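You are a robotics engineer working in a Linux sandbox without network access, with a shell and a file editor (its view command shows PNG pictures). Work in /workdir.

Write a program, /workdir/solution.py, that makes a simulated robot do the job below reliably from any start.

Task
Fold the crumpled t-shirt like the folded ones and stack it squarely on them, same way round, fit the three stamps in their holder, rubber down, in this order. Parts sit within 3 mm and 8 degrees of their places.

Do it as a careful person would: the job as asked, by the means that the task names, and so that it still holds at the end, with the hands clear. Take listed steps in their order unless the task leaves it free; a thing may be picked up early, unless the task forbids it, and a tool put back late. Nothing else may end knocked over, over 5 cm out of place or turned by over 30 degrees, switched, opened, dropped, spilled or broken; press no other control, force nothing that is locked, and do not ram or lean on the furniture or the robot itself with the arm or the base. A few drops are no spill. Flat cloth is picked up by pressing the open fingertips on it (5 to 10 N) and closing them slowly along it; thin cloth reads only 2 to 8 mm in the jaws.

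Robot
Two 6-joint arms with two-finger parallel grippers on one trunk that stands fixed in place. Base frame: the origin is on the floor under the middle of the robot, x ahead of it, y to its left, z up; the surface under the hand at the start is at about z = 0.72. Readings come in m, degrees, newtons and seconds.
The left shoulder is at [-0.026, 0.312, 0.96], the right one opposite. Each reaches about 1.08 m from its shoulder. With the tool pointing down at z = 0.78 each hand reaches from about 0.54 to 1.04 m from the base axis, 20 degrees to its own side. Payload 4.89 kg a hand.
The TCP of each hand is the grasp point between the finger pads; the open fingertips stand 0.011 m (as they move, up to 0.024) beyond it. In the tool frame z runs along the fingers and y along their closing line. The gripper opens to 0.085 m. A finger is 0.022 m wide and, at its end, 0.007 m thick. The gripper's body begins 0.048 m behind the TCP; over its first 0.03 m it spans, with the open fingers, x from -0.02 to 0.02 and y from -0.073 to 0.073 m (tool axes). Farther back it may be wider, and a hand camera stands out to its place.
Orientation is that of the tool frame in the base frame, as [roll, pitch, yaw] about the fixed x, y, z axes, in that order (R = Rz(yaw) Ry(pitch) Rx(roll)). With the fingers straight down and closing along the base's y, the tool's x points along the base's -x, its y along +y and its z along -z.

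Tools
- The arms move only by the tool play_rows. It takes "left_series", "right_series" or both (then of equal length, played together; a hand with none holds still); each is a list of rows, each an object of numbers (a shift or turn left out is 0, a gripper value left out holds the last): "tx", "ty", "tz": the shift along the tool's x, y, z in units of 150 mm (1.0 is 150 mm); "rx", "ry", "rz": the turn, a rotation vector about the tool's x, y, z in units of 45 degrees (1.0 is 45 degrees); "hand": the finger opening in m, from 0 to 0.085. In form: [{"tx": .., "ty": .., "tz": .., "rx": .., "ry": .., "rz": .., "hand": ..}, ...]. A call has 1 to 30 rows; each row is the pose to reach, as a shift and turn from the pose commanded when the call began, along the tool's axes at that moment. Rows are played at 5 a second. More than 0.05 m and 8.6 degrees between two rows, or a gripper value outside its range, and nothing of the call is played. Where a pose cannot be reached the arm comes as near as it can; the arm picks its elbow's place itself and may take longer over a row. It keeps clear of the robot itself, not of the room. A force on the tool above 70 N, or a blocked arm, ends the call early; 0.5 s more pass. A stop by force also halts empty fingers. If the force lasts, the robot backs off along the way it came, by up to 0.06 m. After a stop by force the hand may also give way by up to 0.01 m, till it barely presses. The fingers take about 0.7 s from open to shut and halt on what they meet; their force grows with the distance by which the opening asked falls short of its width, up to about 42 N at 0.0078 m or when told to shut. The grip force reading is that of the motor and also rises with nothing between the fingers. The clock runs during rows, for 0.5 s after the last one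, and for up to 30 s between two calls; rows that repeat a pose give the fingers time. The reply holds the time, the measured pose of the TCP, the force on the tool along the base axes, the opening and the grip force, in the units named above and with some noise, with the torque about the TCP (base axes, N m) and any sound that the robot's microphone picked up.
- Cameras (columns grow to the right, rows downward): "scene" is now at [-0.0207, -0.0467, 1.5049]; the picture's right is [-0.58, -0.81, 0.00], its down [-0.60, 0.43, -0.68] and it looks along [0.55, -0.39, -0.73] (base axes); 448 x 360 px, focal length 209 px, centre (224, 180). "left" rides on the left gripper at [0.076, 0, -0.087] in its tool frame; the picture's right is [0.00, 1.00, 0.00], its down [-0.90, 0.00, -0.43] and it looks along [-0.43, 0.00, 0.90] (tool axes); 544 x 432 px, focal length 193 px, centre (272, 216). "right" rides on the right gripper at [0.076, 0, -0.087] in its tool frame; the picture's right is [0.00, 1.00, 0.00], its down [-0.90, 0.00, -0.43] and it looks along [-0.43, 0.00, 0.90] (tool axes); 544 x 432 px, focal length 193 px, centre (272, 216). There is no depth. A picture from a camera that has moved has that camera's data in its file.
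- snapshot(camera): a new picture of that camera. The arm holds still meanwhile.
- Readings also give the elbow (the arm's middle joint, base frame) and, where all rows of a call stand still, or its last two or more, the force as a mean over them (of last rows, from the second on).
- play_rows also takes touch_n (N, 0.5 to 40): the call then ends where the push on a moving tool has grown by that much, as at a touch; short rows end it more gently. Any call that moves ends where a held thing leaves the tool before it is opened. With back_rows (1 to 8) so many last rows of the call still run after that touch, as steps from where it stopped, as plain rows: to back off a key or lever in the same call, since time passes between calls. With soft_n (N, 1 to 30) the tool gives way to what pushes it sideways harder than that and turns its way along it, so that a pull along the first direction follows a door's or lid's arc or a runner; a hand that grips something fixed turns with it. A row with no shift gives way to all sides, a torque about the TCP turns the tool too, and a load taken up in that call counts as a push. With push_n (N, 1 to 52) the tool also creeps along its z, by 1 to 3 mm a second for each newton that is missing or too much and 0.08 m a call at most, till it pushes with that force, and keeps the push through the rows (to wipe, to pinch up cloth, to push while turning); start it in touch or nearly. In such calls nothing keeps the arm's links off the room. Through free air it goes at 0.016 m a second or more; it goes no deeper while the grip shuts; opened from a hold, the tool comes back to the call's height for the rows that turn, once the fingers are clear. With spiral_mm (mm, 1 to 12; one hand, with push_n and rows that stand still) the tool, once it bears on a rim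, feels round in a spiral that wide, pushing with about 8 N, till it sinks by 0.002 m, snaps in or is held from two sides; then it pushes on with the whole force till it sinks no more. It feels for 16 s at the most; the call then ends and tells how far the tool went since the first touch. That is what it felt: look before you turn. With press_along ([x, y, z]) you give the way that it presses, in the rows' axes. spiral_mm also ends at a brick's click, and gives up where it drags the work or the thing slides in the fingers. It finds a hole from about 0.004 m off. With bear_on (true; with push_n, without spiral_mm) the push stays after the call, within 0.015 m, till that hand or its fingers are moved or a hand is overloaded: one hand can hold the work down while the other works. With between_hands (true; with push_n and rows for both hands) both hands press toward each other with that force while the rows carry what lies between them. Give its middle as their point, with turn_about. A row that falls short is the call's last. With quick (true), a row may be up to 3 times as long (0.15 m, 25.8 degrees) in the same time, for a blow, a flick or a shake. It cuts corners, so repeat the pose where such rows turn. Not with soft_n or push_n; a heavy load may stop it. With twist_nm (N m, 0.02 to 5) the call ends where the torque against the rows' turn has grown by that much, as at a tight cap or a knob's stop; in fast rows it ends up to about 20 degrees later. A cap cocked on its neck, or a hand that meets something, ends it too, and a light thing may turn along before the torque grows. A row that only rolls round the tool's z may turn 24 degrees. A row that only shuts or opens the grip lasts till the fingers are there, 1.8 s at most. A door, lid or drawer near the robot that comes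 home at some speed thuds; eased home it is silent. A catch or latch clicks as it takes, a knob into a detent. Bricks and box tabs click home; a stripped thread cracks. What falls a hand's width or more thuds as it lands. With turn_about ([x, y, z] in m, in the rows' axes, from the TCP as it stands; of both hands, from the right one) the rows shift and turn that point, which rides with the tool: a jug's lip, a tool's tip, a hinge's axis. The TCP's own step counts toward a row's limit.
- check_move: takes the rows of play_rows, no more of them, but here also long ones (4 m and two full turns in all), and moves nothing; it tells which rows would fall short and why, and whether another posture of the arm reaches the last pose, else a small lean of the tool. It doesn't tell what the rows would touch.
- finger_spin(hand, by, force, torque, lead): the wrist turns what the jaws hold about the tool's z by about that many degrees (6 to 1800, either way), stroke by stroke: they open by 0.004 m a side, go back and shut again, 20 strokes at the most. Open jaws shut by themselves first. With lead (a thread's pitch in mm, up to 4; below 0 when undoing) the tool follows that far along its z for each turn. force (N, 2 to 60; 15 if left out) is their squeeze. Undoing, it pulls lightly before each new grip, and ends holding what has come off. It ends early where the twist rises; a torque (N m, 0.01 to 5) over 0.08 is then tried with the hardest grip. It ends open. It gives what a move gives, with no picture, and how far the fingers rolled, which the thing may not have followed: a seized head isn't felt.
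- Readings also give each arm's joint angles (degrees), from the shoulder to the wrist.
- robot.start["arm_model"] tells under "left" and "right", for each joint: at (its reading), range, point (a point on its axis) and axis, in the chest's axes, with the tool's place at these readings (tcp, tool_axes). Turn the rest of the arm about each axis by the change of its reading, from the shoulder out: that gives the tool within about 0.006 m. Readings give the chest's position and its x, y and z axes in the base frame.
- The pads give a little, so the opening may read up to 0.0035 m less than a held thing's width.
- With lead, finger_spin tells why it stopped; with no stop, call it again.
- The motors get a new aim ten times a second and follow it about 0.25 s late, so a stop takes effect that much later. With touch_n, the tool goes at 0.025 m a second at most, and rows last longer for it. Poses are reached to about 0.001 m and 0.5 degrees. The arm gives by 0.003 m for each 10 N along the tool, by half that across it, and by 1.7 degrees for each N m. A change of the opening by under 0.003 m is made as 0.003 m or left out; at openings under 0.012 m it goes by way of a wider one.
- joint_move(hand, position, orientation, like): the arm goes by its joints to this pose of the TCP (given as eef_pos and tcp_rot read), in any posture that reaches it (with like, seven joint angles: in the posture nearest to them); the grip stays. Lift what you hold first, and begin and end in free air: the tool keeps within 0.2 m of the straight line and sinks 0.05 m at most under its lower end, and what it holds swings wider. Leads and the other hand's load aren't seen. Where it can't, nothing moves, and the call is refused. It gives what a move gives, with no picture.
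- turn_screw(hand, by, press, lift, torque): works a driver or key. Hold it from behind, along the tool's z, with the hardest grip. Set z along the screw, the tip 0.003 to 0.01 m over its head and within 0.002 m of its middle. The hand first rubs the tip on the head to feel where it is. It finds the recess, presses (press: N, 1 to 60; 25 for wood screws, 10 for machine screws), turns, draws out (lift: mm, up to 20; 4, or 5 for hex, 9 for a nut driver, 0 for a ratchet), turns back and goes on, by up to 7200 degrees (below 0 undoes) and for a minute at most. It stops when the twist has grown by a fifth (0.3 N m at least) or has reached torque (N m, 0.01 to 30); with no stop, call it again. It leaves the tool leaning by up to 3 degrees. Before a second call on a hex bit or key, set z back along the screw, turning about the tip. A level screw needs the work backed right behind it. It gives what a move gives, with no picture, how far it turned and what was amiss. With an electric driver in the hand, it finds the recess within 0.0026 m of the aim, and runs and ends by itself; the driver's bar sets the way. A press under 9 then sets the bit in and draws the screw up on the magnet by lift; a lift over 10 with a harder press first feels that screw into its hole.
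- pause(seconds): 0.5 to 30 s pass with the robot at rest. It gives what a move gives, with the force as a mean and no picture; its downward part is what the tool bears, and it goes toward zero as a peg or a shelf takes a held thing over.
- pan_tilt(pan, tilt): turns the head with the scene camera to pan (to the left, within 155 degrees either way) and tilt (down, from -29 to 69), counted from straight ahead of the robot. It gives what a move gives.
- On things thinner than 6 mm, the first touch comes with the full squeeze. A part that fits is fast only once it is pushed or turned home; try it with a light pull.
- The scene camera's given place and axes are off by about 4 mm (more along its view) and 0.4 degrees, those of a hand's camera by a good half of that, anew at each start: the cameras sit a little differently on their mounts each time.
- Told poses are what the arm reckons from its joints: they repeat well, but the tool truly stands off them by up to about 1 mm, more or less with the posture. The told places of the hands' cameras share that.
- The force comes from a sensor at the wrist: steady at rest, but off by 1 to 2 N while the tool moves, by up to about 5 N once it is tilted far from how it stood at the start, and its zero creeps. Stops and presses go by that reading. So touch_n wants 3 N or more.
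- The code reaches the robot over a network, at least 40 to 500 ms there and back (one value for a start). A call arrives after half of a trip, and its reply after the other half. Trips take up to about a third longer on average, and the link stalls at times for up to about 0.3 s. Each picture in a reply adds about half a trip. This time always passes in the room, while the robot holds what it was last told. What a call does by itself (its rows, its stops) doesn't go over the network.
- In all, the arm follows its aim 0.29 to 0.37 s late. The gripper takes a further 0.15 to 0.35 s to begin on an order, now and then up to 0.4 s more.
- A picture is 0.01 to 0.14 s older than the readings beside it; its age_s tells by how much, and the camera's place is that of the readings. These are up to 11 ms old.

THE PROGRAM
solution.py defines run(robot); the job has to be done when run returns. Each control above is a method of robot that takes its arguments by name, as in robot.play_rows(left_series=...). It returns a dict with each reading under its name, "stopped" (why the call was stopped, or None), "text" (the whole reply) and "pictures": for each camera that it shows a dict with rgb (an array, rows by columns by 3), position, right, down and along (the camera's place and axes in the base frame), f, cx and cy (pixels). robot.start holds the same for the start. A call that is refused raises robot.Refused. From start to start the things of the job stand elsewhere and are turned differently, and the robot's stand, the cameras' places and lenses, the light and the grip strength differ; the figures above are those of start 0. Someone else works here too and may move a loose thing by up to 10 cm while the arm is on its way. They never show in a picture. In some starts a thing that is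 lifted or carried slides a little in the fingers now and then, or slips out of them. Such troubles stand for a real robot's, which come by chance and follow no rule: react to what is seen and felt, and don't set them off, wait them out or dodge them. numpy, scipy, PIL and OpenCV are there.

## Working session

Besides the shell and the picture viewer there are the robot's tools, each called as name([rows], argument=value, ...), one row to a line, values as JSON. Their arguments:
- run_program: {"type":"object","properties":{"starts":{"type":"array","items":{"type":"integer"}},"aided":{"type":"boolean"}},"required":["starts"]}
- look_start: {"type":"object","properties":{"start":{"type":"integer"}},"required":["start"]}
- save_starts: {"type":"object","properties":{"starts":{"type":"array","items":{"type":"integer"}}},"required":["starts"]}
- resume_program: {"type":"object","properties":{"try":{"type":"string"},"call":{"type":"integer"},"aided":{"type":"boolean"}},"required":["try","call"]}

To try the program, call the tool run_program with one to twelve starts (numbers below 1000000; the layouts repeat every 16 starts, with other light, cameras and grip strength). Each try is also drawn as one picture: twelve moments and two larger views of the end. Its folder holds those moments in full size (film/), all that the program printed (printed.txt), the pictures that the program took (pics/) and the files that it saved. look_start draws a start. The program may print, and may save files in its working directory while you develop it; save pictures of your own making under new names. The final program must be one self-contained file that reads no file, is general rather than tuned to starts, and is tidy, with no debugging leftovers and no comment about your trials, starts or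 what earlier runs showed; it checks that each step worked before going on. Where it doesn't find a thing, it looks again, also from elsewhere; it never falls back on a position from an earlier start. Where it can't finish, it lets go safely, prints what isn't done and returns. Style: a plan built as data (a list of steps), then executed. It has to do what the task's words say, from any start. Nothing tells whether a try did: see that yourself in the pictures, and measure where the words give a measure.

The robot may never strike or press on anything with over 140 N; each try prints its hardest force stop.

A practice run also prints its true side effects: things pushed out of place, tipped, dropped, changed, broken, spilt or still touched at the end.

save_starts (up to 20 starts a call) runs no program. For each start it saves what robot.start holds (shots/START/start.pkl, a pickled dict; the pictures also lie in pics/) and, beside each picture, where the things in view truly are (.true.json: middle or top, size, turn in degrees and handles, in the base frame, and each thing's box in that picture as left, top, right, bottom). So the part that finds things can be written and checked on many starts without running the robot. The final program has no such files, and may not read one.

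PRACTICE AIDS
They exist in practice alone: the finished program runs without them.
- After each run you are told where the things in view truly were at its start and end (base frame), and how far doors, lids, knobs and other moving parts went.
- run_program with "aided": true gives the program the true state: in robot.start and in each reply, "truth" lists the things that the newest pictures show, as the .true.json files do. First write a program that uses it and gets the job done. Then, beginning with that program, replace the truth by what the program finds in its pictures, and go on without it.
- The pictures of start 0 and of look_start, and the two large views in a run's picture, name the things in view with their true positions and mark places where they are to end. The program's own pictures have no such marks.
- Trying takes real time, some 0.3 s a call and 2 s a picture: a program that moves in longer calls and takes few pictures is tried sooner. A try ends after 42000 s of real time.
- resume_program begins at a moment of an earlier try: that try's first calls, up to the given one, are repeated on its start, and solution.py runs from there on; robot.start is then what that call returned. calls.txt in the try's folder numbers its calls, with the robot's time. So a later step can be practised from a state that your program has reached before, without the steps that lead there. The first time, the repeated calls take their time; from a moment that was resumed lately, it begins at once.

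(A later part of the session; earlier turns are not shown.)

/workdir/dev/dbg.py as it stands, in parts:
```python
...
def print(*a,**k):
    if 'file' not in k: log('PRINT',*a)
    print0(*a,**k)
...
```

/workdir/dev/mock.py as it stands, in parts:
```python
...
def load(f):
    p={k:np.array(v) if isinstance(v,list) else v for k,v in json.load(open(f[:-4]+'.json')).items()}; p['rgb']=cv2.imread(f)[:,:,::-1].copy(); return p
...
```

View /workdir/tmp/a.png

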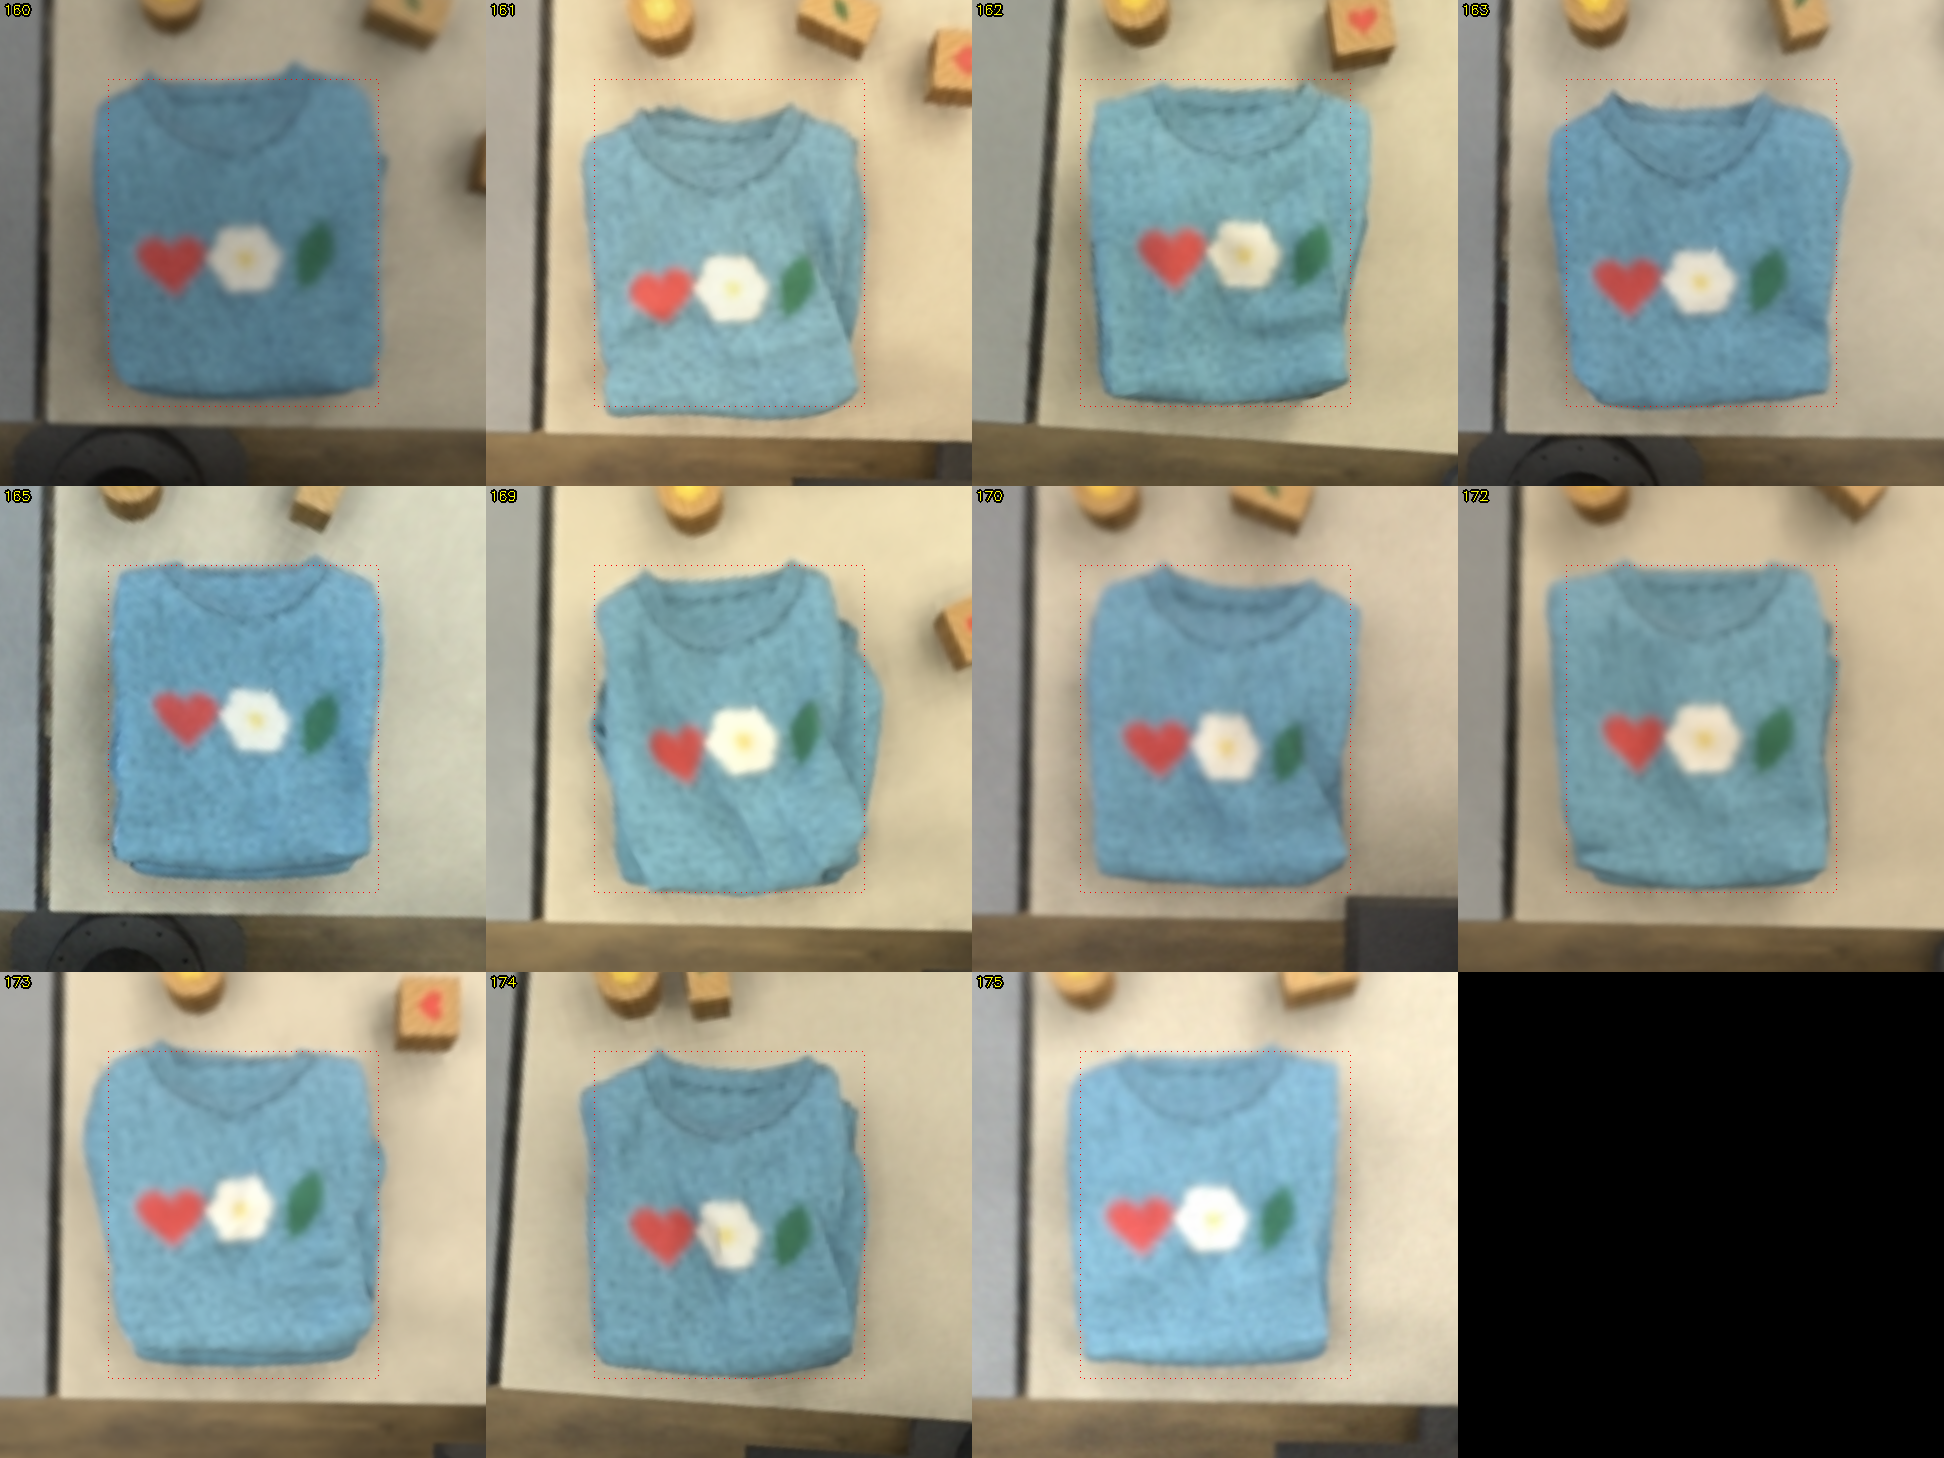

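View /workdir/runs/032_start170/film.png

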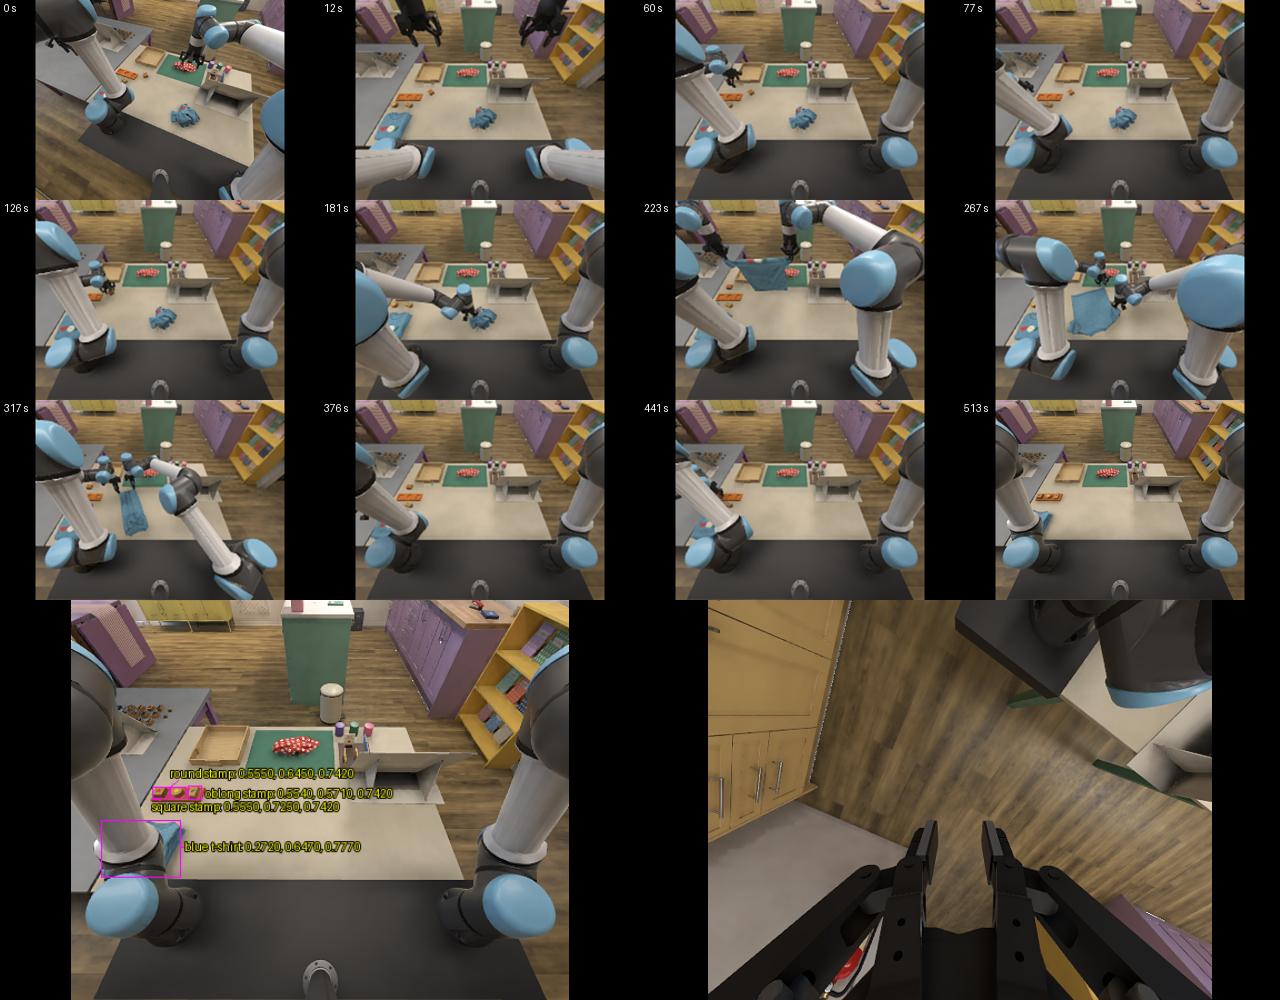

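```bash
cd /workdir; awk '/^[0-9]+ /{n=$1} n>=60 && n<=125' runs/032_start170/log.txt | grep -v "find \[" | cut -c1-260
```

```text
60 pinch left=8 push_=6 real 75 t 186.1  l [0.3404, 0.0509, 0.7469] F[-1.3, -0.3, 9.5] g0.0035/24.8
61 carry left=11 real 93 t 189.2  l [0.3408, -0.0425, 1.3222] F[0.2, 0.6, -1.1] g0.0032/24.8
62 lay_down left=15 real 121 t 193.0  l [0.5122, 0.4294, 0.7566] F[0.8, -1.5, -0.1] g0.0032/24.5
63 release left=5 real 59 t 195.3  l [0.5167, 0.4431, 0.8439] F[0.6, -0.4, -0.3] g0.0292/0.0
64 look left=7 right=7 real 6 t 197.6  l [0.432, 0.2058, 1.2583] F[-0.7, 0.7, -0.5] g0.0853/0.1 r [0.02, -0.7697, 1.1997] F[-0.7, 0.3, 0.7] g0.0853/0.1
65 snap left find_shirt-look
  # broadside_way best_way 0.037 lnear@7.0:37,rtall@0.0:45 {'right': ([0.43, 0.02, 0.75, -4.67], [0.3, 0.06, 0.76, 0.0, 0.0, 0.0]), 'left': ([0.5, 0.41, 0.75, -28.34], [0.3, 0.51, 0.76, 0.0, -14.09, -5.13])} cpu 1.9
66 pinch left=16 right=16 real 32 t 212.2  l [0.5113, 0.4229, 0.798] F[0.2, 0.3, -0.3] g0.0405/0.1 r [0.4282, -0.004, 0.7997] F[-0.4, 0.6, 0.5] g0.04/0.1
67 pinch left=4 right=4 real 28 t 213.8  l [0.5119, 0.4229, 0.7469] F[-0.2, 0.4, 0.3] g0.0405/0.1 r [0.4293, -0.0046, 0.7469] F[-0.4, 0.6, 0.7] g0.04/0.0
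68 snap right pinch-check_cloth_unmoved
69 pinch left=8 right=8 push_=6 real 78 t 216.3  l [0.504, 0.4056, 0.7475] F[0.8, 1.6, 5.7] g0.0032/25.0 r [0.4315, 0.0151, 0.7456] F[-0.5, -1.8, 5.2] g0.0027/24.7
70 carry left=7 right=7 real 78 t 218.5  l [0.4976, 0.3888, 1.133] F[-0.5, 0.2, -0.4] g0.0027/24.8 r [0.4322, 0.0314, 1.1333] F[-0.2, 0.2, -0.5] g0.0027/24.9
71 pull_taut left=11 right=11 touch=3 real 113 t 221.6 STOP 7 (right hand): touch l [0.5071, 0.4365, 1.1333] F[-0.6, -1.8, -1.0] g0.0032/24.8 r [0.4241, -0.0152, 1.1337] F[0.0, 2.5, 0.0] g0.0027/24.6
72 carry left=5 right=5 real 72 t 223.5  l [0.6163, 0.5077, 1.0945] F[0.0, -0.3, -1.0] g0.0027/25.2 r [0.6172, 0.0598, 1.0933] F[-0.8, 1.5, 0.4] g0.0027/24.8
73 lay_down left=10 right=10 real 106 t 226.3  l [0.3026, 0.5099, 0.7557] F[0.3, -1.0, -0.4] g0.0027/24.9 r [0.2976, 0.0626, 0.7555] F[0.1, 1.2, 0.6] g0.0027/24.5
74 release left=5 right=5 real 89 t 228.9  l [0.312, 0.5128, 0.8448] F[-0.1, -0.3, -0.5] g0.0292/0.0 r [0.2973, 0.062, 0.8458] F[-0.2, 0.2, 0.1] g0.0289/0.0
75 look left=16 right=16 real 13 t 233.1  l [0.4507, 0.2856, 1.2567] F[-0.5, 0.7, -0.2] g0.0853/0.1 r [0.0248, -0.7697, 1.2017] F[0.4, -0.4, 0.1] g0.0289/0.1
76 snap left find_shirt-look
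  # lay_flat best_way 0.014 rtall@6.0:19,lself@1.2:47 {'right': ([0.51, 0.14, 0.75, 85.3], [0.65, 0.18, 0.75, 110.06, 6.61, -3.43]), 'left': ([0.53, 0.39, 0.75, -94.7], [0.57, 0.42, 0.75, -69.94, -9.39, -3.43])} cpu 0.6
77 pinch left=18 right=18 real 17 t 239.1  l [0.5466, 0.3912, 0.7979] F[-0.4, 0.7, -0.1] g0.04/0.0 r [0.5253, 0.1412, 0.7969] F[-0.4, -0.1, 0.7] g0.0397/0.1
78 pinch left=4 right=4 real 35 t 240.8  l [0.5489, 0.3913, 0.7466] F[0.3, -0.3, -0.1] g0.04/0.0 r [0.5285, 0.1395, 0.7447] F[-0.3, -0.2, -0.7] g0.0397/0.1
      ['the right forearm leant on something, up to 54 N', 'hardest press of base, trunk or arm so far: 54 N']
79 snap right pinch-check_cloth_unmoved
80 pinch left=8 right=8 push_=6 real 101 t 243.4  l [0.5293, 0.3934, 0.7465] F[0.6, -0.4, 7.7] g0.0035/24.8 r [0.5083, 0.1427, 0.7455] F[1.3, -0.3, 4.8] g0.0035/24.1
      ['hardest press of base, trunk or arm so far: 54 N']
81 carry left=13 right=13 real 110 t 246.8  l [0.1418, 0.2598, 1.1949] F[0.3, 0.7, -0.3] g0.0035/24.9 r [0.2188, 0.0254, 1.1911] F[-0.2, 0.9, 0.4] g0.0032/25.0
      ['hardest press of base, trunk or arm so far: 54 N']
82 lay_down left=13 right=13 real 91 t 250.2  l [0.5694, 0.4153, 0.755] F[-0.5, 0.2, -0.4] g0.0035/24.6 r [0.6479, 0.1812, 0.7563] F[-1.5, 0.1, 0.5] g0.0032/24.7
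      ['hardest press of base, trunk or arm so far: 54 N']
83 release left=5 right=5 real 51 t 252.8  l [0.5753, 0.4176, 0.844] F[-0.6, 0.3, -0.6] g0.0297/0.1 r [0.6437, 0.184, 0.8458] F[-0.3, 0.3, -0.1] g0.0292/0.1
      ['hardest press of base, trunk or arm so far: 54 N']
84 look left=19 right=19 real 14 t 258.4  l [0.4058, 0.2249, 1.2595] F[-0.6, 0.4, -0.5] g0.0853/0.0 r [0.0233, -0.7695, 1.2053] F[0.1, 0.2, 0.3] g0.0292/0.1
      ['hardest press of base, trunk or arm so far: 54 N']
85 snap left find_shirt-look
  # spread_shirt folding_margins 0.018 cpu 1.7
  # first_with_room best_way 0.021 rself@4.0:21,apart@4.0:55 {'right': ([0.41, 0.03, 0.75, 20.29], [0.34, 0.21, 0.76, 20.29, 10.4, 3.86]), 'left': ([0.65, 0.18, 0.75, 20.29], [0.61, 0.28, 0.76, 20.29, 10.4, -28.14])} cpu 0.3
86 pinch left=16 right=16 real 21 t 267.5  l [0.6558, 0.1616, 0.7972] F[-0.3, 0.2, -0.3] g0.04/0.1 r [0.4155, 0.0083, 0.7988] F[-0.4, -0.1, 1.0] g0.0405/0.0
      ['hardest press of base, trunk or arm so far: 54 N']
87 pinch left=4 right=4 real 20 t 269.1  l [0.6553, 0.1584, 0.7478] F[0.3, 0.5, 0.1] g0.04/0.1 r [0.4153, 0.008, 0.7467] F[-0.6, 0.0, 1.3] g0.0405/0.1
      ['hardest press of base, trunk or arm so far: 54 N']
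88 snap right pinch-check_cloth_unmoved
89 pinch left=8 right=8 push_=6 real 98 t 272.3  l [0.6482, 0.1772, 0.7467] F[0.1, -1.5, 6.7] g0.0027/25.2 r [0.4083, 0.0277, 0.7461] F[-0.5, -0.3, 4.5] g0.0027/24.8
      ['hardest press of base, trunk or arm so far: 54 N']
90 fold_over left=8 right=8 real 166 t 274.7  l [0.6091, 0.2821, 0.7586] F[1.4, -0.5, 0.3] g0.0027/25.2 r [0.3346, 0.2097, 0.7618] F[-0.1, -0.2, 0.8] g0.0024/24.7
      ['hardest press of base, trunk or arm so far: 54 N']
91 release left=5 right=5 real 107 t 278.2  l [0.6025, 0.3013, 0.8429] F[0.7, 0.0, -0.5] g0.0289/0.0 r [0.3281, 0.2071, 0.851] F[-0.2, 0.1, -0.1] g0.0284/0.1
      ['hardest press of base, trunk or arm so far: 54 N']
92 look left=18 right=18 real 14 t 283.6  l [0.4272, 0.2303, 1.2574] F[0.2, 0.6, -0.5] g0.0853/0.1 r [0.0185, -0.7709, 1.199] F[0.1, 0.4, 0.0] g0.0284/0.1
      ['hardest press of base, trunk or arm so far: 54 N']
93 snap left find_shirt-look
  # first_with_room best_way -0.005 rself@0.0:-0,apart@0.0:9 {'right': ([0.27, 0.37, 0.75, 19.92], [0.33, 0.19, 0.76, 19.92, -26.22, 28.21]), 'left': ([0.57, 0.41, 0.75, 19.92], [0.59, 0.33, 0.76, 19.92, -10.22, 28.21])} cpu 0.9
  # first_with_room best_way 0.003 apart@0.0:4,rself@0.0:23 {'right': ([0.31, 0.36, 0.75, 19.92], [0.36, 0.23, 0.76, 19.91, -21.77, 22.37]), 'left': ([0.57, 0.41, 0.75, 19.92], [0.59, 0.33, 0.76, 19.7, -10.22, 27.94])} cpu 1.0
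94 pinch left=22 right=22 real 21 t 295.1  l [0.5588, 0.4321, 0.7977] F[0.4, 0.6, 0.5] g0.0405/0.1 r [0.3078, 0.3852, 0.8012] F[-0.6, 0.5, 0.5] g0.0405/0.0
      ['hardest press of base, trunk or arm so far: 54 N']
95 pinch left=4 right=4 real 17 t 296.7  l [0.5595, 0.4314, 0.747] F[0.3, 0.6, 0.1] g0.0405/0.1 r [0.3074, 0.3818, 0.7468] F[-0.4, 0.6, 1.2] g0.0405/0.0
      ['hardest press of base, trunk or arm so far: 54 N']
96 snap right pinch-check_cloth_unmoved
97 pinch left=8 right=8 push_=6 real 82 t 300.0  l [0.5669, 0.4126, 0.7464] F[-0.6, 2.3, 6.2] g0.0032/24.9 r [0.3131, 0.3629, 0.7465] F[0.3, -0.2, 7.3] g0.0041/24.9
      ['hardest press of base, trunk or arm so far: 54 N']
98 fold_over left=6 right=6 real 90 t 301.9  l [0.5939, 0.334, 0.7585] F[-1.5, 1.3, -0.8] g0.0032/24.7 r [0.3656, 0.2273, 0.7583] F[0.4, -0.3, 0.6] g0.0041/25.0
      ['hardest press of base, trunk or arm so far: 54 N']
99 release left=5 right=5 real 73 t 304.5  l [0.6009, 0.3163, 0.8431] F[-1.6, 0.9, -1.2] g0.0292/0.0 r [0.3794, 0.2127, 0.8427] F[0.0, -1.0, 0.0] g0.03/0.0
      ['hardest press of base, trunk or arm so far: 54 N']
100 look left=18 right=18 real 15 t 309.9  l [0.419, 0.2714, 1.258] F[0.3, 1.0, -0.2] g0.0853/0.1 r [0.0206, -0.7707, 1.1983] F[0.1, 0.4, 0.9] g0.03/0.1
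      ['hardest press of base, trunk or arm so far: 54 N']
101 snap left find_shirt-look
  # first_with_room best_way 0.021 lself@4.0:21,lnear@3.5:29 {'right': ([0.62, 0.24, 0.75, 110.63], [0.29, 0.1, 0.76, 112.87, 11.82, 11.17]), 'left': ([0.57, 0.37, 0.75, -69.37], [0.26, 0.25, 0.76, -68.97, -17.54, -2.43])} cpu 0.2
102 pinch left=20 right=20 real 16 t 316.8  l [0.5939, 0.3759, 0.7953] F[-0.4, 0.7, -0.8] g0.0505/0.1 r [0.6449, 0.2477, 0.7957] F[0.1, -0.1, 0.9] g0.05/0.0
      ['hardest press of base, trunk or arm so far: 54 N']
103 pinch left=4 right=4 real 19 t 318.3  l [0.5959, 0.3756, 0.7462] F[-1.0, 0.6, 0.2] g0.0505/0.3 r [0.6458, 0.2465, 0.7456] F[-0.2, -0.3, 1.5] g0.05/0.3
      ['hardest press of base, trunk or arm so far: 54 N']
104 snap right pinch-check_cloth_unmoved
105 pinch left=8 right=8 push_=6 real 108 t 321.6  l [0.5734, 0.3676, 0.7478] F[0.1, 1.1, 6.9] g0.0051/24.5 r [0.6232, 0.2375, 0.7471] F[1.4, 0.7, 6.4] g0.0049/14.7
      ['hardest press of base, trunk or arm so far: 54 N']
106 fold_over left=13 right=13 real 173 t 325.9  l [0.2562, 0.2453, 0.7626] F[0.4, -0.2, 0.6] g0.0049/25.3 r [0.2937, 0.1048, 0.7649] F[0.2, 0.1, 1.0] g0.0043/24.9
      ['hardest press of base, trunk or arm so far: 54 N']
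107 release left=6 right=6 real 74 t 328.6  l [0.253, 0.2385, 0.8503] F[-0.4, -0.1, -0.4] g0.0308/0.0 r [0.2696, 0.0903, 0.8535] F[-0.1, -0.4, 0.3] g0.0305/0.1
      ['hardest press of base, trunk or arm so far: 54 N']
108 look left=16 right=16 real 8 t 332.9  l [0.332, 0.2021, 1.2578] F[-0.2, 0.1, -0.2] g0.0853/0.1 r [0.0216, -0.7699, 1.2] F[0.0, 0.2, 0.5] g0.0305/0.0
      ['hardest press of base, trunk or arm so far: 54 N']
109 snap left find_shirt-look
110 look left=6 right=6 real 5 t 335.6  l [0.2831, 0.6548, 1.0902] F[0.4, 0.6, -0.1] g0.0853/0.1 r [0.0201, -0.77, 1.1999] F[-0.8, 0.1, 0.1] g0.0305/0.1
      ['hardest press of base, trunk or arm so far: 54 N']
111 snap left find_pile-look
  # find_pile packet 1.00 [0.392 0.656 1.305] area 0.0353 cpu 0.0
  # stack_shirt stacking_way 0.012 lroll@5.5:12,apart@0.0:12 {'right': [[0.43, 0.15, 0.75, -67.68, -3.04, -0.51], [0.34, 0.11, 1.01, -67.34, -0.91, 2.19], [0.41, 0.56, 0.99, -89.29, 3.67, 47.89], [0.39, 0.56, 0.94, -88.55, 5.46, 41.41], [0.34, 0.56, 0.89, -89.
112 pinch left=19 right=19 real 19 t 344.1  l [0.3953, 0.3129, 0.794] F[0.2, 0.4, 0.5] g0.05/0.1 r [0.455, 0.1633, 0.7952] F[-0.6, -0.2, 1.0] g0.0505/0.0
      ['hardest press of base, trunk or arm so far: 54 N']
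113 pinch left=4 right=4 real 27 t 345.7  l [0.395, 0.3115, 0.7467] F[0.4, 0.1, 6.6] g0.0508/1.1 r [0.4542, 0.1635, 0.7466] F[-0.1, 0.1, 4.6] g0.0505/0.4
      ['hardest press of base, trunk or arm so far: 54 N']
114 snap right pinch-check_cloth_unmoved
115 pinch left=8 right=8 push_=6 real 130 t 348.3  l [0.3739, 0.302, 0.7512] F[2.8, 0.8, 8.6] g0.0049/25.4 r [0.4313, 0.1553, 0.7503] F[1.3, 1.4, 5.6] g0.0073/24.8
      ['hardest press of base, trunk or arm so far: 54 N']
116 carry left=17 right=17 real 159 t 352.6  l [0.4033, 0.7343, 1.0111] F[0.2, -2.6, -0.2] g0.0043/25.0 r [0.4074, 0.5606, 0.9904] F[1.2, 1.9, 0.3] g0.0067/24.9
      ['hardest press of base, trunk or arm so far: 54 N']
117 carry left=12 right=12 real 151 t 356.1  l [0.2079, 0.7254, 0.8076] F[0.4, -3.8, 0.4] g0.0041/24.6 r [0.2292, 0.5602, 0.7948] F[1.6, 3.2, -0.2] g0.0065/24.7
      ['hardest press of base, trunk or arm so far: 54 N']
118 release left=6 right=6 real 118 t 359.5  l [0.2114, 0.7192, 0.8919] F[-1.7, 0.0, -1.1] g0.03/0.1 r [0.2408, 0.5342, 0.8633] F[1.4, -1.1, -0.3] g0.0324/0.0
      ['hardest press of base, trunk or arm so far: 54 N']
119 stack_shirt left=12 right=12 real 8 t 362.7  l [0.3637, 0.3806, 1.0128] F[0.3, 1.2, 0.1] g0.03/0.0 r [0.413, 0.2248, 1.0065] F[0.1, -0.2, 0.8] g0.0324/0.0
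      ['hardest press of base, trunk or arm so far: 54 N']
120 look left=16 right=16 real 10 t 366.9  l [0.285, 0.6533, 1.1116] F[0.1, 0.4, -0.1] g0.0853/0.0 r [0.0216, -0.7691, 1.2072] F[-0.3, 0.1, 0.4] g0.0324/0.0
      ['hardest press of base, trunk or arm so far: 54 N']
121 snap left stack_seen-look
  # stacked packet 0.96 [ 0.393  0.648 -0.969] area 0.0345 cpu 0.0
  # pat_down best_way 0.020 lnear@15.0:20,lself@15.0:37 {'left': ([0.32, 0.65, 0.85, 1.3], [0.32, 0.65, 0.85, 1.3, 0.0, 0.0])} cpu 0.1
122 pat_down left=4 right=4 real 5 t 368.9  l [0.3209, 0.6539, 0.8472] F[0.2, 0.7, 0.3] g0.0853/0.1 r [0.0198, -0.7693, 1.2001] F[-0.6, 0.0, 0.4] g0.0324/0.0
      ['hardest press of base, trunk or arm so far: 54 N']
123 pat_down left=10 real 38 t 371.7  l [0.2122, 0.6522, 0.8567] F[-0.2, 0.2, -0.5] g0.0305/0.1
      ['hardest press of base, trunk or arm so far: 54 N']
124 pat_down left=8 real 37 t 374.1  l [0.2666, 0.653, 0.8579] F[-0.2, 0.5, -0.8] g0.0305/0.2
      ['hardest press of base, trunk or arm so far: 54 N']
125 pat_down left=8 real 42 t 376.5  l [0.3217, 0.6545, 0.8572] F[0.4, 0.6, -0.5] g0.0305/0.1
      ['hardest press of base, trunk or arm so far: 54 N']
```

```bash
cd /workdir; cat src/d_room.py src/e_ways.py
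```

```text
# ---------------------------------------------------------------- the room

ROOM_GRID = Grid((0.1, -1.3), (1.3, 1.3), 0.008)
TALL_Z = 1.0
PILE_Z = 0.762


class Room:
    """Where the tables are clear, where tall things stand and where shirts and the holder may lie."""

    def __init__(self, views):
        self.grid = grid = ROOM_GRID
        plain, seen = [view.plain() for view in views], sum(view.seen for view in views)

        def agreed(colour):
            return sum(colour(view) for view in views) >= np.maximum(1, 0.55 * seen)

        self.table = grid.opened(grid.grown(sum(plain) >= np.clip(seen, 1, 2), 0.021), 0.04)
        self.shirts = self.on_table(grid.closed(agreed(View.blue), 0.02), 0.01)
        self.holders = self.on_table(grid.closed(agreed(View.orange), 0.01), 0.004)
        shirts, holders = joined(self.shirts, grid), joined(self.holders, grid)
        bare = [mask & self.table | view.blue() & grid.grown(shirts, 0.05) for view, mask in zip(views, plain)]
        tall = self.tall(views, bare) & ~grid.grown(shirts | holders, 0.075)
        self.tall_distance = -grid.depth(joined(blobs(grid, tall, 0.007), grid))
        self.litter = agreed(View.wooden) & ~grid.grown(shirts, 0.01)
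        self.things = self.clear = self.vacant = self.clear_depth = None
        self.chance = np.random.default_rng(0)

    def on_table(self, mask, least_area):
        pieces = [ndimage.binary_fill_holes(piece) for piece in blobs(self.grid, mask, least_area)]
        return [piece for piece in pieces if self.table[self.grid.ring(piece, 0.03, 0.12)].mean() > 0.15]

    def tall(self, views, bare):
        """Places behind clear table over which no camera sees through to bare table."""
        grid, solid = self.grid, np.zeros_like(self.table)
        for z in np.arange(0.86, TALL_Z, 0.02):
            through = np.zeros_like(solid)
            for view, mask in zip(views, bare):
                eye = vec(*view.picture["position"])
                behind = eye[:2] + (grid.points - eye[:2]) * (eye[2] - TABLE_Z) / (eye[2] - z)
                through |= grid.read(grid.grown(mask, 0.015), behind) > 0.5
            solid |= ~through
        nearer = [grid.points - unit(grid.points) * step for step in np.arange(0.05, 0.4, 0.05)]
        return grid.opened(solid & ~self.table & (grid.read(self.table, nearer).max(0) > 0.5), 0.012)

    def settle(self, pile, heap):
        """Counts the table under the crumpled shirt as clear, but not that round the pile and small things."""
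        grid = self.grid
        table = self.table | grid.grown(heap, 0.07) & hull(self.table & grid.grown(heap, 0.2))
        self.things = pile | self.litter
        self.clear = table & ~grid.grown(self.things, 0.015)
        self.vacant = grid.closed(table, 0.08) & ~grid.grown(pile | joined(self.holders, grid), 0.02)
        self.clear_depth = grid.depth(self.clear)

    def note(self, taken=(), put=()):
        """Notes the spots from which stamps are taken, and those where stamps are put."""
        for spot in taken:
            freed = self.vacant & (norm(self.grid.points - spot) < 0.075)
            self.things, self.clear = self.things & ~freed, self.clear | freed
        for spot in put:
            self.things |= norm(self.grid.points - spot) < 0.025
            self.clear &= norm(self.grid.points - spot) > 0.04
        self.clear_depth = self.grid.depth(self.clear)

    def middle(self, piece):
        return self.grid.points[piece].mean(0)

    def tall_distance_at(self, points):
        return np.maximum(self.grid.read(self.tall_distance, points, 1.0), 0)

    def clearance(self, points):
        return self.grid.read(self.clear_depth, points, -1.0)

    def from_things(self, points):
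        """How far points lie from the pile, the holder and the stamps."""
        return -self.grid.read(self.grid.depth(self.things), points, -1.0)

    def margins(self, shape, places):
        """How far a flat shape keeps within clear table at each place."""
        middle = (np.min(shape, 0) + np.max(shape, 0)) / 2
        rings = [resampled(middle + (shape - middle) * size, 0.04)[0] for size in (1.0, 0.8, 0.6, 0.4, 0.15)]
        return self.clearance(placed(np.vstack(rings), places[:, None])).min(-1)

    def places(self, shape, count, angles=np.arange(-180, 180, 10.0)):
        """Places at which a flat shape lies on clear table, and its margin at each."""
        spots = self.grid.points[::2, ::2][self.clear_depth[::2, ::2] > 0.08]
        spots = spots[np.max([norm(spots - foot) for foot in ARM_FOOT.values()], 0) < 1.0]
        if not len(spots):
            raise Setback("no clear table is within reach")
        origins = spots[:, None] - turned((np.min(shape, 0) + np.max(shape, 0)) / 2, angles)
        places = np.dstack([origins, np.broadcast_to(angles, origins.shape[:2])]).reshape(-1, 3)
        margins, scatter = self.margins(shape, places), self.chance.uniform(0, 0.03, len(places))
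        best = fitting(margins)
        best = best[np.argsort(-np.minimum(margins, 0.03)[best] - scatter[best])[:count]]
        return places[best], margins[best]


def fitting(margins):
    """The indices of the positive margins, or of the widest ones where there are hardly any such."""
    return np.flatnonzero(margins > min(0.0, margins.max() - 0.012))


def varied(places, margins, count):
    """The indices of the places with the widest margins, with no more of one angle than is worth it."""
    order = np.argsort(-margins)
    ranks = np.tril(abs(places[order, 2][:, None] - places[order, 2]) < 5).sum(1)
    return order[np.argsort(0.15 * ranks / count - margins[order])[:count]]


# ---------------------------------------------------------------- finding room for the arms
# A track is a row of poses of the closed fingertips, and begins where they take hold. Choices of
# tracks come as an array (choice, track, pose, 6). A way gives each track a hand and its TCP poses.
# A margin is the distance by which something keeps within its limits.

PARKED = {hand: pose((0.02, 0.77 * SIDE[hand]), 1.2, 60 * SIDE[hand]) for hand in HANDS}
DODGES = np.vstack([lean * heading(np.arange(0, 360, 90)) for lean in (16, 32)])
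PINCH_LEAN = 12
AMPLE, ENOUGH, BARELY, HARDLY = 0.06, -0.003, -0.008, -0.015
BERTH, TRAVEL_BERTH = 0.013, 0.04
RISES = ((0.93, ()), (1.07, ()), (0.93, HANDS[:1]), (0.93, HANDS[1:]), (0.93, HANDS), (1.23, ()))
BETWEEN = 4

Way = namedtuple("Way", "poses margin")


def tracks_at(tracks, places):
    """Tracks given in a thing's own frame, for each of its places."""
    tracks, places = np.asarray(tracks), np.reshape(places, (-1, 1, 1, 3))
    return pose(placed(tracks[..., :2], places), tracks[..., 2], tracks[..., 3] + places[..., 2],
                turned(tracks[..., 4:], places[..., 2]))


def chained(*parts):
    """Tracks put together from their parts; a part with one choice goes with all choices of the others."""
    parts = [np.array(part, ndmin=4) for part in parts]
    count = max(len(part) for part in parts)
    return np.concatenate([np.broadcast_to(part, (count, *part.shape[1:])) for part in parts], 2)


def soft_least(*margins):
    margins = np.clip(np.broadcast_arrays(*margins, AMPLE), -1, 1)
    return -0.012 * np.log(np.exp(-margins / 0.012).sum(0))


def filled(hand, poses, pivots=None):
    """The poses with others in between, on arcs round the pivots or else round the arm's foot."""
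    facing = 0.0 if pivots is None else 90 * SIDE[hand]
    pivots = np.broadcast_to(ARM_FOOT[hand] if pivots is None else pivots, poses[:, :2].shape)
    out = poses[:, :2] - pivots
    columns = [*pivots.T, norm(out), wrap(bearing(out) - facing) + facing, *poses[:, 2:].T]
    steps = np.arange((len(poses) - 1) * BETWEEN + 1) / BETWEEN
    x, y, radius, angle, *rest = (np.interp(steps, np.arange(len(poses)), column) for column in columns)
    return np.column_stack([np.stack([x, y], -1) + radius[:, None] * heading(angle), *rest])


def arm_margin(room, hand, p, berth=BERTH):
    """The arm's margin to its limits, to the trunk and, beyond the berth, to tall things."""
    stretch, links = posture(hand, p).stretch, arm_links(hand, p)
    spare = STRETCH_LIMIT + 0.01 - stretch
    margins = [np.minimum(spare, 2 * spare), stretch - STRETCH_LEAST, 0.002 * (ROLL_LIMIT - abs(roll(hand, p))),
               clear_of_itself(links)]
    if room:
        spots = np.moveaxis(np.linspace(links[..., :7, 0, :], links[..., :7, 1, :], 7), 0, -3)
        gaps = np.hypot(room.tall_distance_at(spots[..., :2]), np.maximum(spots[..., 2] - TALL_Z, 0)) - LINK_RADII[:7]
        margins.append(gaps.min((-1, -2)) - berth)
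    return np.min(margins, 0)


def both_margin(room, poses, berth=BERTH):
    poses = {**PARKED, **poses}
    apart = arms_apart(poses["left"], poses["right"])
    return np.minimum(apart, np.minimum(*(arm_margin(room, hand, poses[hand], berth) for hand in HANDS)))


def finely(poses):
    """The poses on the straight steps through each hand's row of poses."""
    return {hand: np.linspace(p[:-1], p[1:], 5, axis=1).reshape(-1, 6) for hand, p in poses.items()}


def closing_way(p):
    """The way in which the outer finger closes at a pinch; the fingers lean a little that way."""
    line = heading(p[..., 3] + 90)
    return line * np.sign(np.round(dot(line, p[..., 4:]), 3))


def with_approach(poses):
    """The poses of a track, after that from which its pinch begins."""
    first = poses[..., :1, :]
    return np.concatenate([first + pose(-0.02 * closing_way(first), 0.02), poses], -2)


def margin_along(room, poses):
    return both_margin(room, finely({hand: with_approach(p) for hand, p in poses.items()})).min()


def hand_poses(room, hand, tracks, role, flip, dodge, pinch_too=vec(0)):
    """One hand's TCP poses for one track of each choice, and their margins; a dodge is added to its lean."""
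    tips = tracks[:, role]
    poses = tips.copy()
    if dodge is not None:
        sideways = heading(tips[:, 0, 3])
        poses[:, 0, 4:] += sideways * np.clip(0.7 * dot(sideways, dodge), -PINCH_LEAN, PINCH_LEAN) * pinch_too[:, None]
        poses[:, 1:, 4:] += dodge
    for _ in range(2):
        poses[..., :3] = tips[..., :3] - fingertip(0) * pointing(poses)
        if dodge is not None:
            poses[:, 1:] = within_reach(hand, poses[:, 1:])
    poses[..., 3] += flip
    if tracks.shape[1] == 2:
        across = wrap(bearing(SIDE[hand] * (tips - tracks[:, 1 - role])) - 90)
        poses[..., 3] = np.unwrap(poses[..., 3] - across, period=360) + across
        poses[..., 3] -= 360 * np.round(roll(hand, poses).mean(-1, keepdims=True) / 360)
    else:
        poses[..., 3] -= 360 * np.round(roll(hand, poses) / 360)
    awkward = 0.0004 * norm(poses[..., 4:] - tips[..., 4:]).max(-1) + 0.00003 * abs(roll(hand, poses)).max(-1)
    awkward += 0.0001 * abs(np.diff(poses[..., 3])).sum(-1)
    return poses, np.minimum(arm_margin(room, hand, with_approach(poses)).min(-1), AMPLE - awkward)


def dodging_poses(room, hand, tracks, role, flip, wanted):
    """The same, with the hand leaning out of the way where room is tight; at the pinch it leans sideways only."""
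    poses, margins = hand_poses(room, hand, tracks, role, flip, vec(0, 0))
    tight = np.flatnonzero((-0.08 < margins) & (margins < wanted))
    at_pinch = arm_margin(room, hand, with_approach(poses[tight, :1])).min(-1) < wanted - 0.005
    outwards = tracks[tight, role, -1, :2] - tracks[tight, role - 1, -1, :2]
    for dodge in DODGES if len(tight) else ():
        leaning, gains = hand_poses(room, hand, tracks[tight], role, flip, dodge, at_pinch)
        if tracks.shape[1] == 2:
            gains = np.minimum(gains, norm(outwards) - 0.11 - 0.0042 * unit(outwards) @ dodge)
        better = gains > margins[tight] + 0.005
        poses[tight[better]], margins[tight[better]] = leaning[better], np.minimum(gains[better], wanted + 0.004)
    return poses, margins


def ways_for(room, tracks, wanted, may_lean=True):
    """All choices of tracks, for each way of sharing them out to the hands and of turning these."""
    for order in itertools.permutations(HANDS, tracks.shape[1]):
        variants = [[dodging_poses(room, hand, tracks, role, flip, wanted) if may_lean else
                     hand_poses(room, hand, tracks, role, flip, None) for flip in (0, 180)]
                    for role, hand in enumerate(order)]
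        for chosen in itertools.product(*variants):
            poses, margins = dict(zip(order, (p for p, _ in chosen))), [margin for _, margin in chosen]
            hopeful, apart = np.min(margins, 0) > -0.04, np.full(len(tracks), -0.2)
            both = {**PARKED, **{hand: p[hopeful] for hand, p in poses.items()}}
            apart[hopeful] = arms_apart(both["left"], both["right"]).min(-1)
            yield Way(poses, soft_least(*margins, apart))


def margins_of(room, tracks):
    """The best margin that each choice of tracks has."""
    return np.max([way.margin for way in ways_for(room, tracks, 0.022)], 0)


def best_way(room, tracks, merits=AMPLE, may_lean=True):
    """The best way through one of the choices, filled in; merits are other margins of the choices."""
    ways = list(ways_for(room, np.asarray(tracks), 0.01, may_lean))
    scores = soft_least([way.margin for way in ways], merits)
    best = (-np.inf, None)
    for index in np.argsort(-scores, axis=None)[:25]:
        variant, choice = np.unravel_index(index, scores.shape)
        poses = {hand: p[choice] for hand, p in ways[variant].poses.items()}
        pivots = sum(poses.values())[:, :2] / 2 if len(poses) == 2 else None
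        poses = {hand: filled(hand, p, pivots) for hand, p in poses.items()}
        if may_lean:
            poses = {hand: np.vstack([p[:1], within_reach(hand, p[1:])]) for hand, p in poses.items()}
        margin = margin_along(room, poses)
        best = max(best, (soft_least(margin, scores[variant, choice]), Way(poses, margin)), key=lambda pair: pair[0])
    way = best[1]
    if may_lean and -0.03 < way.margin < ENOUGH:
        poses = {hand: np.vstack([way.poses[hand][0], p[1:]]) for hand, p in eased(room, way.poses, 6)[0].items()}
        way = max(way, Way(poses, margin_along(room, poses)), key=lambda way: way.margin)
    return way


def hand_clearance(hand, p):
    """How far a leaning hand keeps above the pile or, when it is lower than that, above its own fingertips."""
    lowest = (arm_links(hand, p)[..., :5, :, 2].min(-1) - LINK_RADII[:5]).min(-1)
    return lowest - np.minimum(p[..., 2] + fingertip(0) * pointing(p)[..., 2], PILE_Z + 0.02) + 0.01


def pivoted(p, turns):
    """The poses p turned about the fingertips: round the vertical, sideways and along the closing line."""
    change = pose((0, 0), 0, turns[..., 0], turned(turns[..., 1:], p[..., 3]))
    change[..., :3] = fingertip(0) * (pointing(p) - pointing(p + change))
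    return p + change


def eased(room, poses, swing):
    """The hands' poses, pivoted as far as it takes to have room and no farther, and what these are worth."""
    chance, count, shape = np.random.default_rng(0), len(next(iter(poses.values()))), (50, 1, len(poses), 3)
    turns, limits = np.zeros(3), np.array([(10, PINCH_LEAN, 0)] + [(45, 80, 60)] * (count - 1))[:, None]
    for size in np.geomspace(swing, 1, 16):
        steps = size * chance.standard_normal(shape) * (chance.random(shape) < 0.4)
        tried = np.clip(turns + np.vstack([0 * steps[:1], steps]), -limits, limits)
        both = {hand: pivoted(p, tried[..., k, :]) for k, (hand, p) in enumerate(poses.items())}
        margins = np.min([both_margin(room, both), *(hand_clearance(hand, p) for hand, p in both.items())], 0)
        worth = np.minimum(margins, 0.012) - 0.004 * np.sum((tried / np.maximum(limits, 1)) ** 2, (-1, -2))
        turns = tried[worth.argmax(0), np.arange(count)]
    return {hand: pivoted(p, turns[:, k]) for k, (hand, p) in enumerate(poses.items())}, worth.max(0)


def leaning_poses(room, tracks):
    """The best poses along two tracks, with hands that may lean far; the second step bows out round the shoulders."""
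    ways = [eased(room, {hand: p[0] for hand, p in way.poses.items()}, 30) for way in ways_for(room, tracks, 0, False)]
    poses, _ = max(ways, key=lambda way: way[1].min() + way[1][0] + way[1][-1])
    pivots = sum(poses.values())[:, :2] / 2
    bow = 0.08 * np.sin(np.pi * np.clip(np.arange((len(pivots) - 1) * BETWEEN + 1) / BETWEEN - 1, 0, 1))
    return {hand: filled(hand, p, pivots) + np.outer(bow, pose((1, 0), 0)) for hand, p in poses.items()}


def above(hand, p, height, slant):
    """The pose p taken up to this height, on a slant towards the arm's foot."""
    rise, inwards = max(0, height - p[2]), ARM_FOOT[hand] - p[:2]
    return within_reach(hand, p + pose(np.clip(norm(inwards) - 0.38, 0, slant * rise) * unit(inwards), rise))


def shortfall(room, poses, leeway):
    """By how much a route lacks the leeway; near its ends it need not have more room than these have."""
    poses = finely(poses)
    margins = both_margin(room, poses, TRAVEL_BERTH)
    gone = [np.min([norm(p[:, :3] - p[end, :3]) + (norm(p[-1] - p[0]) < 1) for p in poses.values()], 0)
            for end in (0, -1)]
    wanted = [margins[end] + 0.2 * gone[end] for end in (0, -1)]
    return np.max(np.minimum(leeway, np.minimum(*wanted)) - margins)


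def route(room, here, goals, leeway):
    """Rows of poses for both hands through free air: the plainest route that has room."""
    best = (np.inf, None)
    for plainest in range(3):
        for height, slanting in RISES if room else RISES[-1:]:
            up, over = ({hand: above(hand, p, height, 3 * (hand in slanting)) for hand, p in ends.items()}
                        for ends in (here, goals))
            detours = ([[]],
                       [[{**up, hand: over[hand]}] for hand in HANDS],
                       [[{**up, hand: PARKED[hand]}, {**over, hand: PARKED[hand]}] for hand in HANDS] + [[PARKED]])
            for detour in detours[plainest]:
                stations = [here, up, *detour, over, goals]
                poses = {hand: filled(hand, np.array([station[hand] for station in stations])) for hand in HANDS}
                poses = {hand: np.vstack([within_reach(hand, p[:-1]), p[-1:]]) for hand, p in poses.items()}
                best = min(best, (shortfall(room, poses, leeway), poses), key=lambda pair: pair[0])
                if best[0] < 0.006:
                    return poses
    leaning = {hand: np.vstack([here[hand], p[1:-1], goals[hand]]) for hand, p in eased(room, best[1], 10)[0].items()}
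    return leaning if shortfall(room, leaning, leeway) < best[0] else best[1]


def legs_of(poses, speed, first=0, last=-1, gaps={}):
    """The legs through filled poses, from one of the original poses to a later one."""
    stations = range(0, len(next(iter(poses.values()))), BETWEEN)
    return [Leg({hand: p[i + 1] for hand, p in poses.items()}, speed, gaps)
            for i in range(stations[first], stations[last])]
```

```bash
cd /workdir; grep -B1 -H "leant\|struck\|knock" runs/02[0-9]*/log.txt runs/03*/log.txt | grep -v "^--" | cut -c1-260 | tail -30; echo; cat runs/032_*/log.txt | grep "^      \[" | sed 's/[0-9.]\+/N/g' | sort | uniq -c | sort -rn | head -20; cat dev/prep.py; python - <<'E'
import json,glob
for f in glob.glob('/workdir/shots/10/**/*.true.json',recursive=True):
    j=json.load(open(f)); j=j if isinstance(j,list) else j.get('things')
    for t in j:
        if 'leaflet' in t['name']: print(f,t)
E
```

```text
runs/027_start95/log.txt-80 pinch left=8 right=8 push_=6 real 83 t 251.2  l [0.5658, 0.3659, 0.746] F[-0.3, 0.3, 7.0] g0.0036/23.5 r [0.5694, 0.1122, 0.746] F[1.6, -0.3, 4.6] g0.0036/23.0
runs/027_start95/log.txt:      ['the right forearm leant on something, up to 5 N']
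runs/028_start121/log.txt-78 pinch left=4 right=4 real 16 t 247.7  l [0.5034, 0.3809, 0.747] F[-0.2, -0.2, 0.1] g0.04/0.0 r [0.5335, 0.1341, 0.747] F[0.3, -1.1, -0.7] g0.04/0.1
runs/028_start121/log.txt:      ['the right forearm leant on something, up to 4 N']
runs/032_start170/log.txt-78 pinch left=4 right=4 real 35 t 240.8  l [0.5489, 0.3913, 0.7466] F[0.3, -0.3, -0.1] g0.04/0.0 r [0.5285, 0.1395, 0.7447] F[-0.3, -0.2, -0.7] g0.0397/0.1
runs/032_start170/log.txt:      ['the right forearm leant on something, up to 54 N', 'hardest press of base, trunk or arm so far: 54 N']
runs/032_start174/log.txt-78 pinch left=4 right=4 real 28 t 240.4  l [0.5706, 0.3319, 0.7473] F[0.0, -0.6, 0.6] g0.04/0.0 r [0.572, 0.0844, 0.7472] F[-0.7, -0.6, 1.3] g0.04/0.5
runs/032_start174/log.txt:      ['the right forearm leant on something, up to 20 N']
runs/032_start175/log.txt-80 pinch left=8 right=8 push_=6 real 73 t 250.0  l [0.586, 0.3093, 0.7461] F[1.9, 0.3, 5.9] g0.0031/23.8 r [0.6082, 0.0649, 0.7464] F[3.0, 0.2, 6.4] g0.0037/23.6
runs/032_start175/log.txt:      ['the right forearm leant on something, up to 10 N']

     95       ['hardest press of base, trunk or arm so far: N N']
      2       ['the right forearm leant on something, up to N N']
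      1       ['the right tool went since the first touch: [N, N, -N]']
      1       ['the right tool went since the first touch: [N, -N, N]']
      1       ['the right tool went since the first touch: [N, -N, -N]']
      1       ['the right tool went since the first touch: [-N, -N, N]']
      1       ['the right forearm leant on something, up to N N', 'hardest press of base, trunk or arm so far: N N']
      1       ['the left tool went since the first touch: [N, -N, N]']
      1       ['the left tool went since the first touch: [-N, N, N]']
      1       ['the left tool went since the first touch: [-N, N, -N]']
      1       ['the left tool went since the first touch: [-N, -N, N]']
      1       ['the left tool went since the first touch: [-N, -N, -N]']
      1       ['right hand out of reach, approached as far as the arm can: row N (row N: the arm would meet the other arm; short by N m and N degrees)']
      1       ['left hand out of reach, approached as far as the arm can: row N (row N: the arm would meet the other arm; short by N m and N degrees)']
# prep.py run start: pickles the room of an earlier try for resume experiments
exec(open('/workdir/dev/lib.py').read())
import re
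def state(run,s):
    d=f'/workdir/runs/{run:03d}_start{s}'; ov={}
    for f in sorted(glob.glob(d+'/s*_survey.png')): ov.setdefault(os.path.basename(f).split('_')[1],[]).append(load(f))
    bal={c:colour_balance(overviews(c,p,0)) for c,p in ov.items()}
    room=Room([v for c,p in ov.items() for v in overviews(c,p,bal[c])])
    S=[l for l in open(d+'/log.txt').read().split('\n') if l.startswith('SEEN')]; home,pile=(vec(*eval(re.search(r'\[.*\]',l)[0])) for l in S[:2])
    sh=sorted(room.shirts[:2],key=lambda m:norm(room.middle(m)-placed(PACKET_MIDDLE,pile))); room.settle(*sh)
    return dict(room=room.__dict__|{'grid':None},balances=bal,pile=pile,home=home)
if __name__=='__main__':
    for s in sys.argv[2:]:
        st=state(int(sys.argv[1]),s); pickle.dump(st,open(f'/workdir/tmp/state{s}.pkl','wb')); print(s,st['pile'],st['home'],st['balances'])
/workdir/shots/10/pics/000_scene.true.json {'name': 'gift crate leaflet', 'centre': [0.591, -0.28, 0.853], 'size': [0.42, 0.193, 0.265], 'yaw': 90.0, 'tilt': 0, 'foot_top_z': [0.72, 0.985], 'box': [287, 142, 435, 222]}
/workdir/shots/10/pics/000_right.true.json {'name': 'gift crate leaflet', 'centre': [0.591, -0.28, 0.853], 'size': [0.42, 0.193, 0.265], 'yaw': 90.0, 'tilt': 0, 'foot_top_z': [0.72, 0.985], 'box': [0, 129, 225, 230]}
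/workdir/shots/10/pics/000_left.true.json {'name': 'gift crate leaflet', 'centre': [0.591, -0.28, 0.853], 'size': [0.42, 0.193, 0.265], 'yaw': 90.0, 'tilt': 0, 'foot_top_z': [0.72, 0.985]}
```

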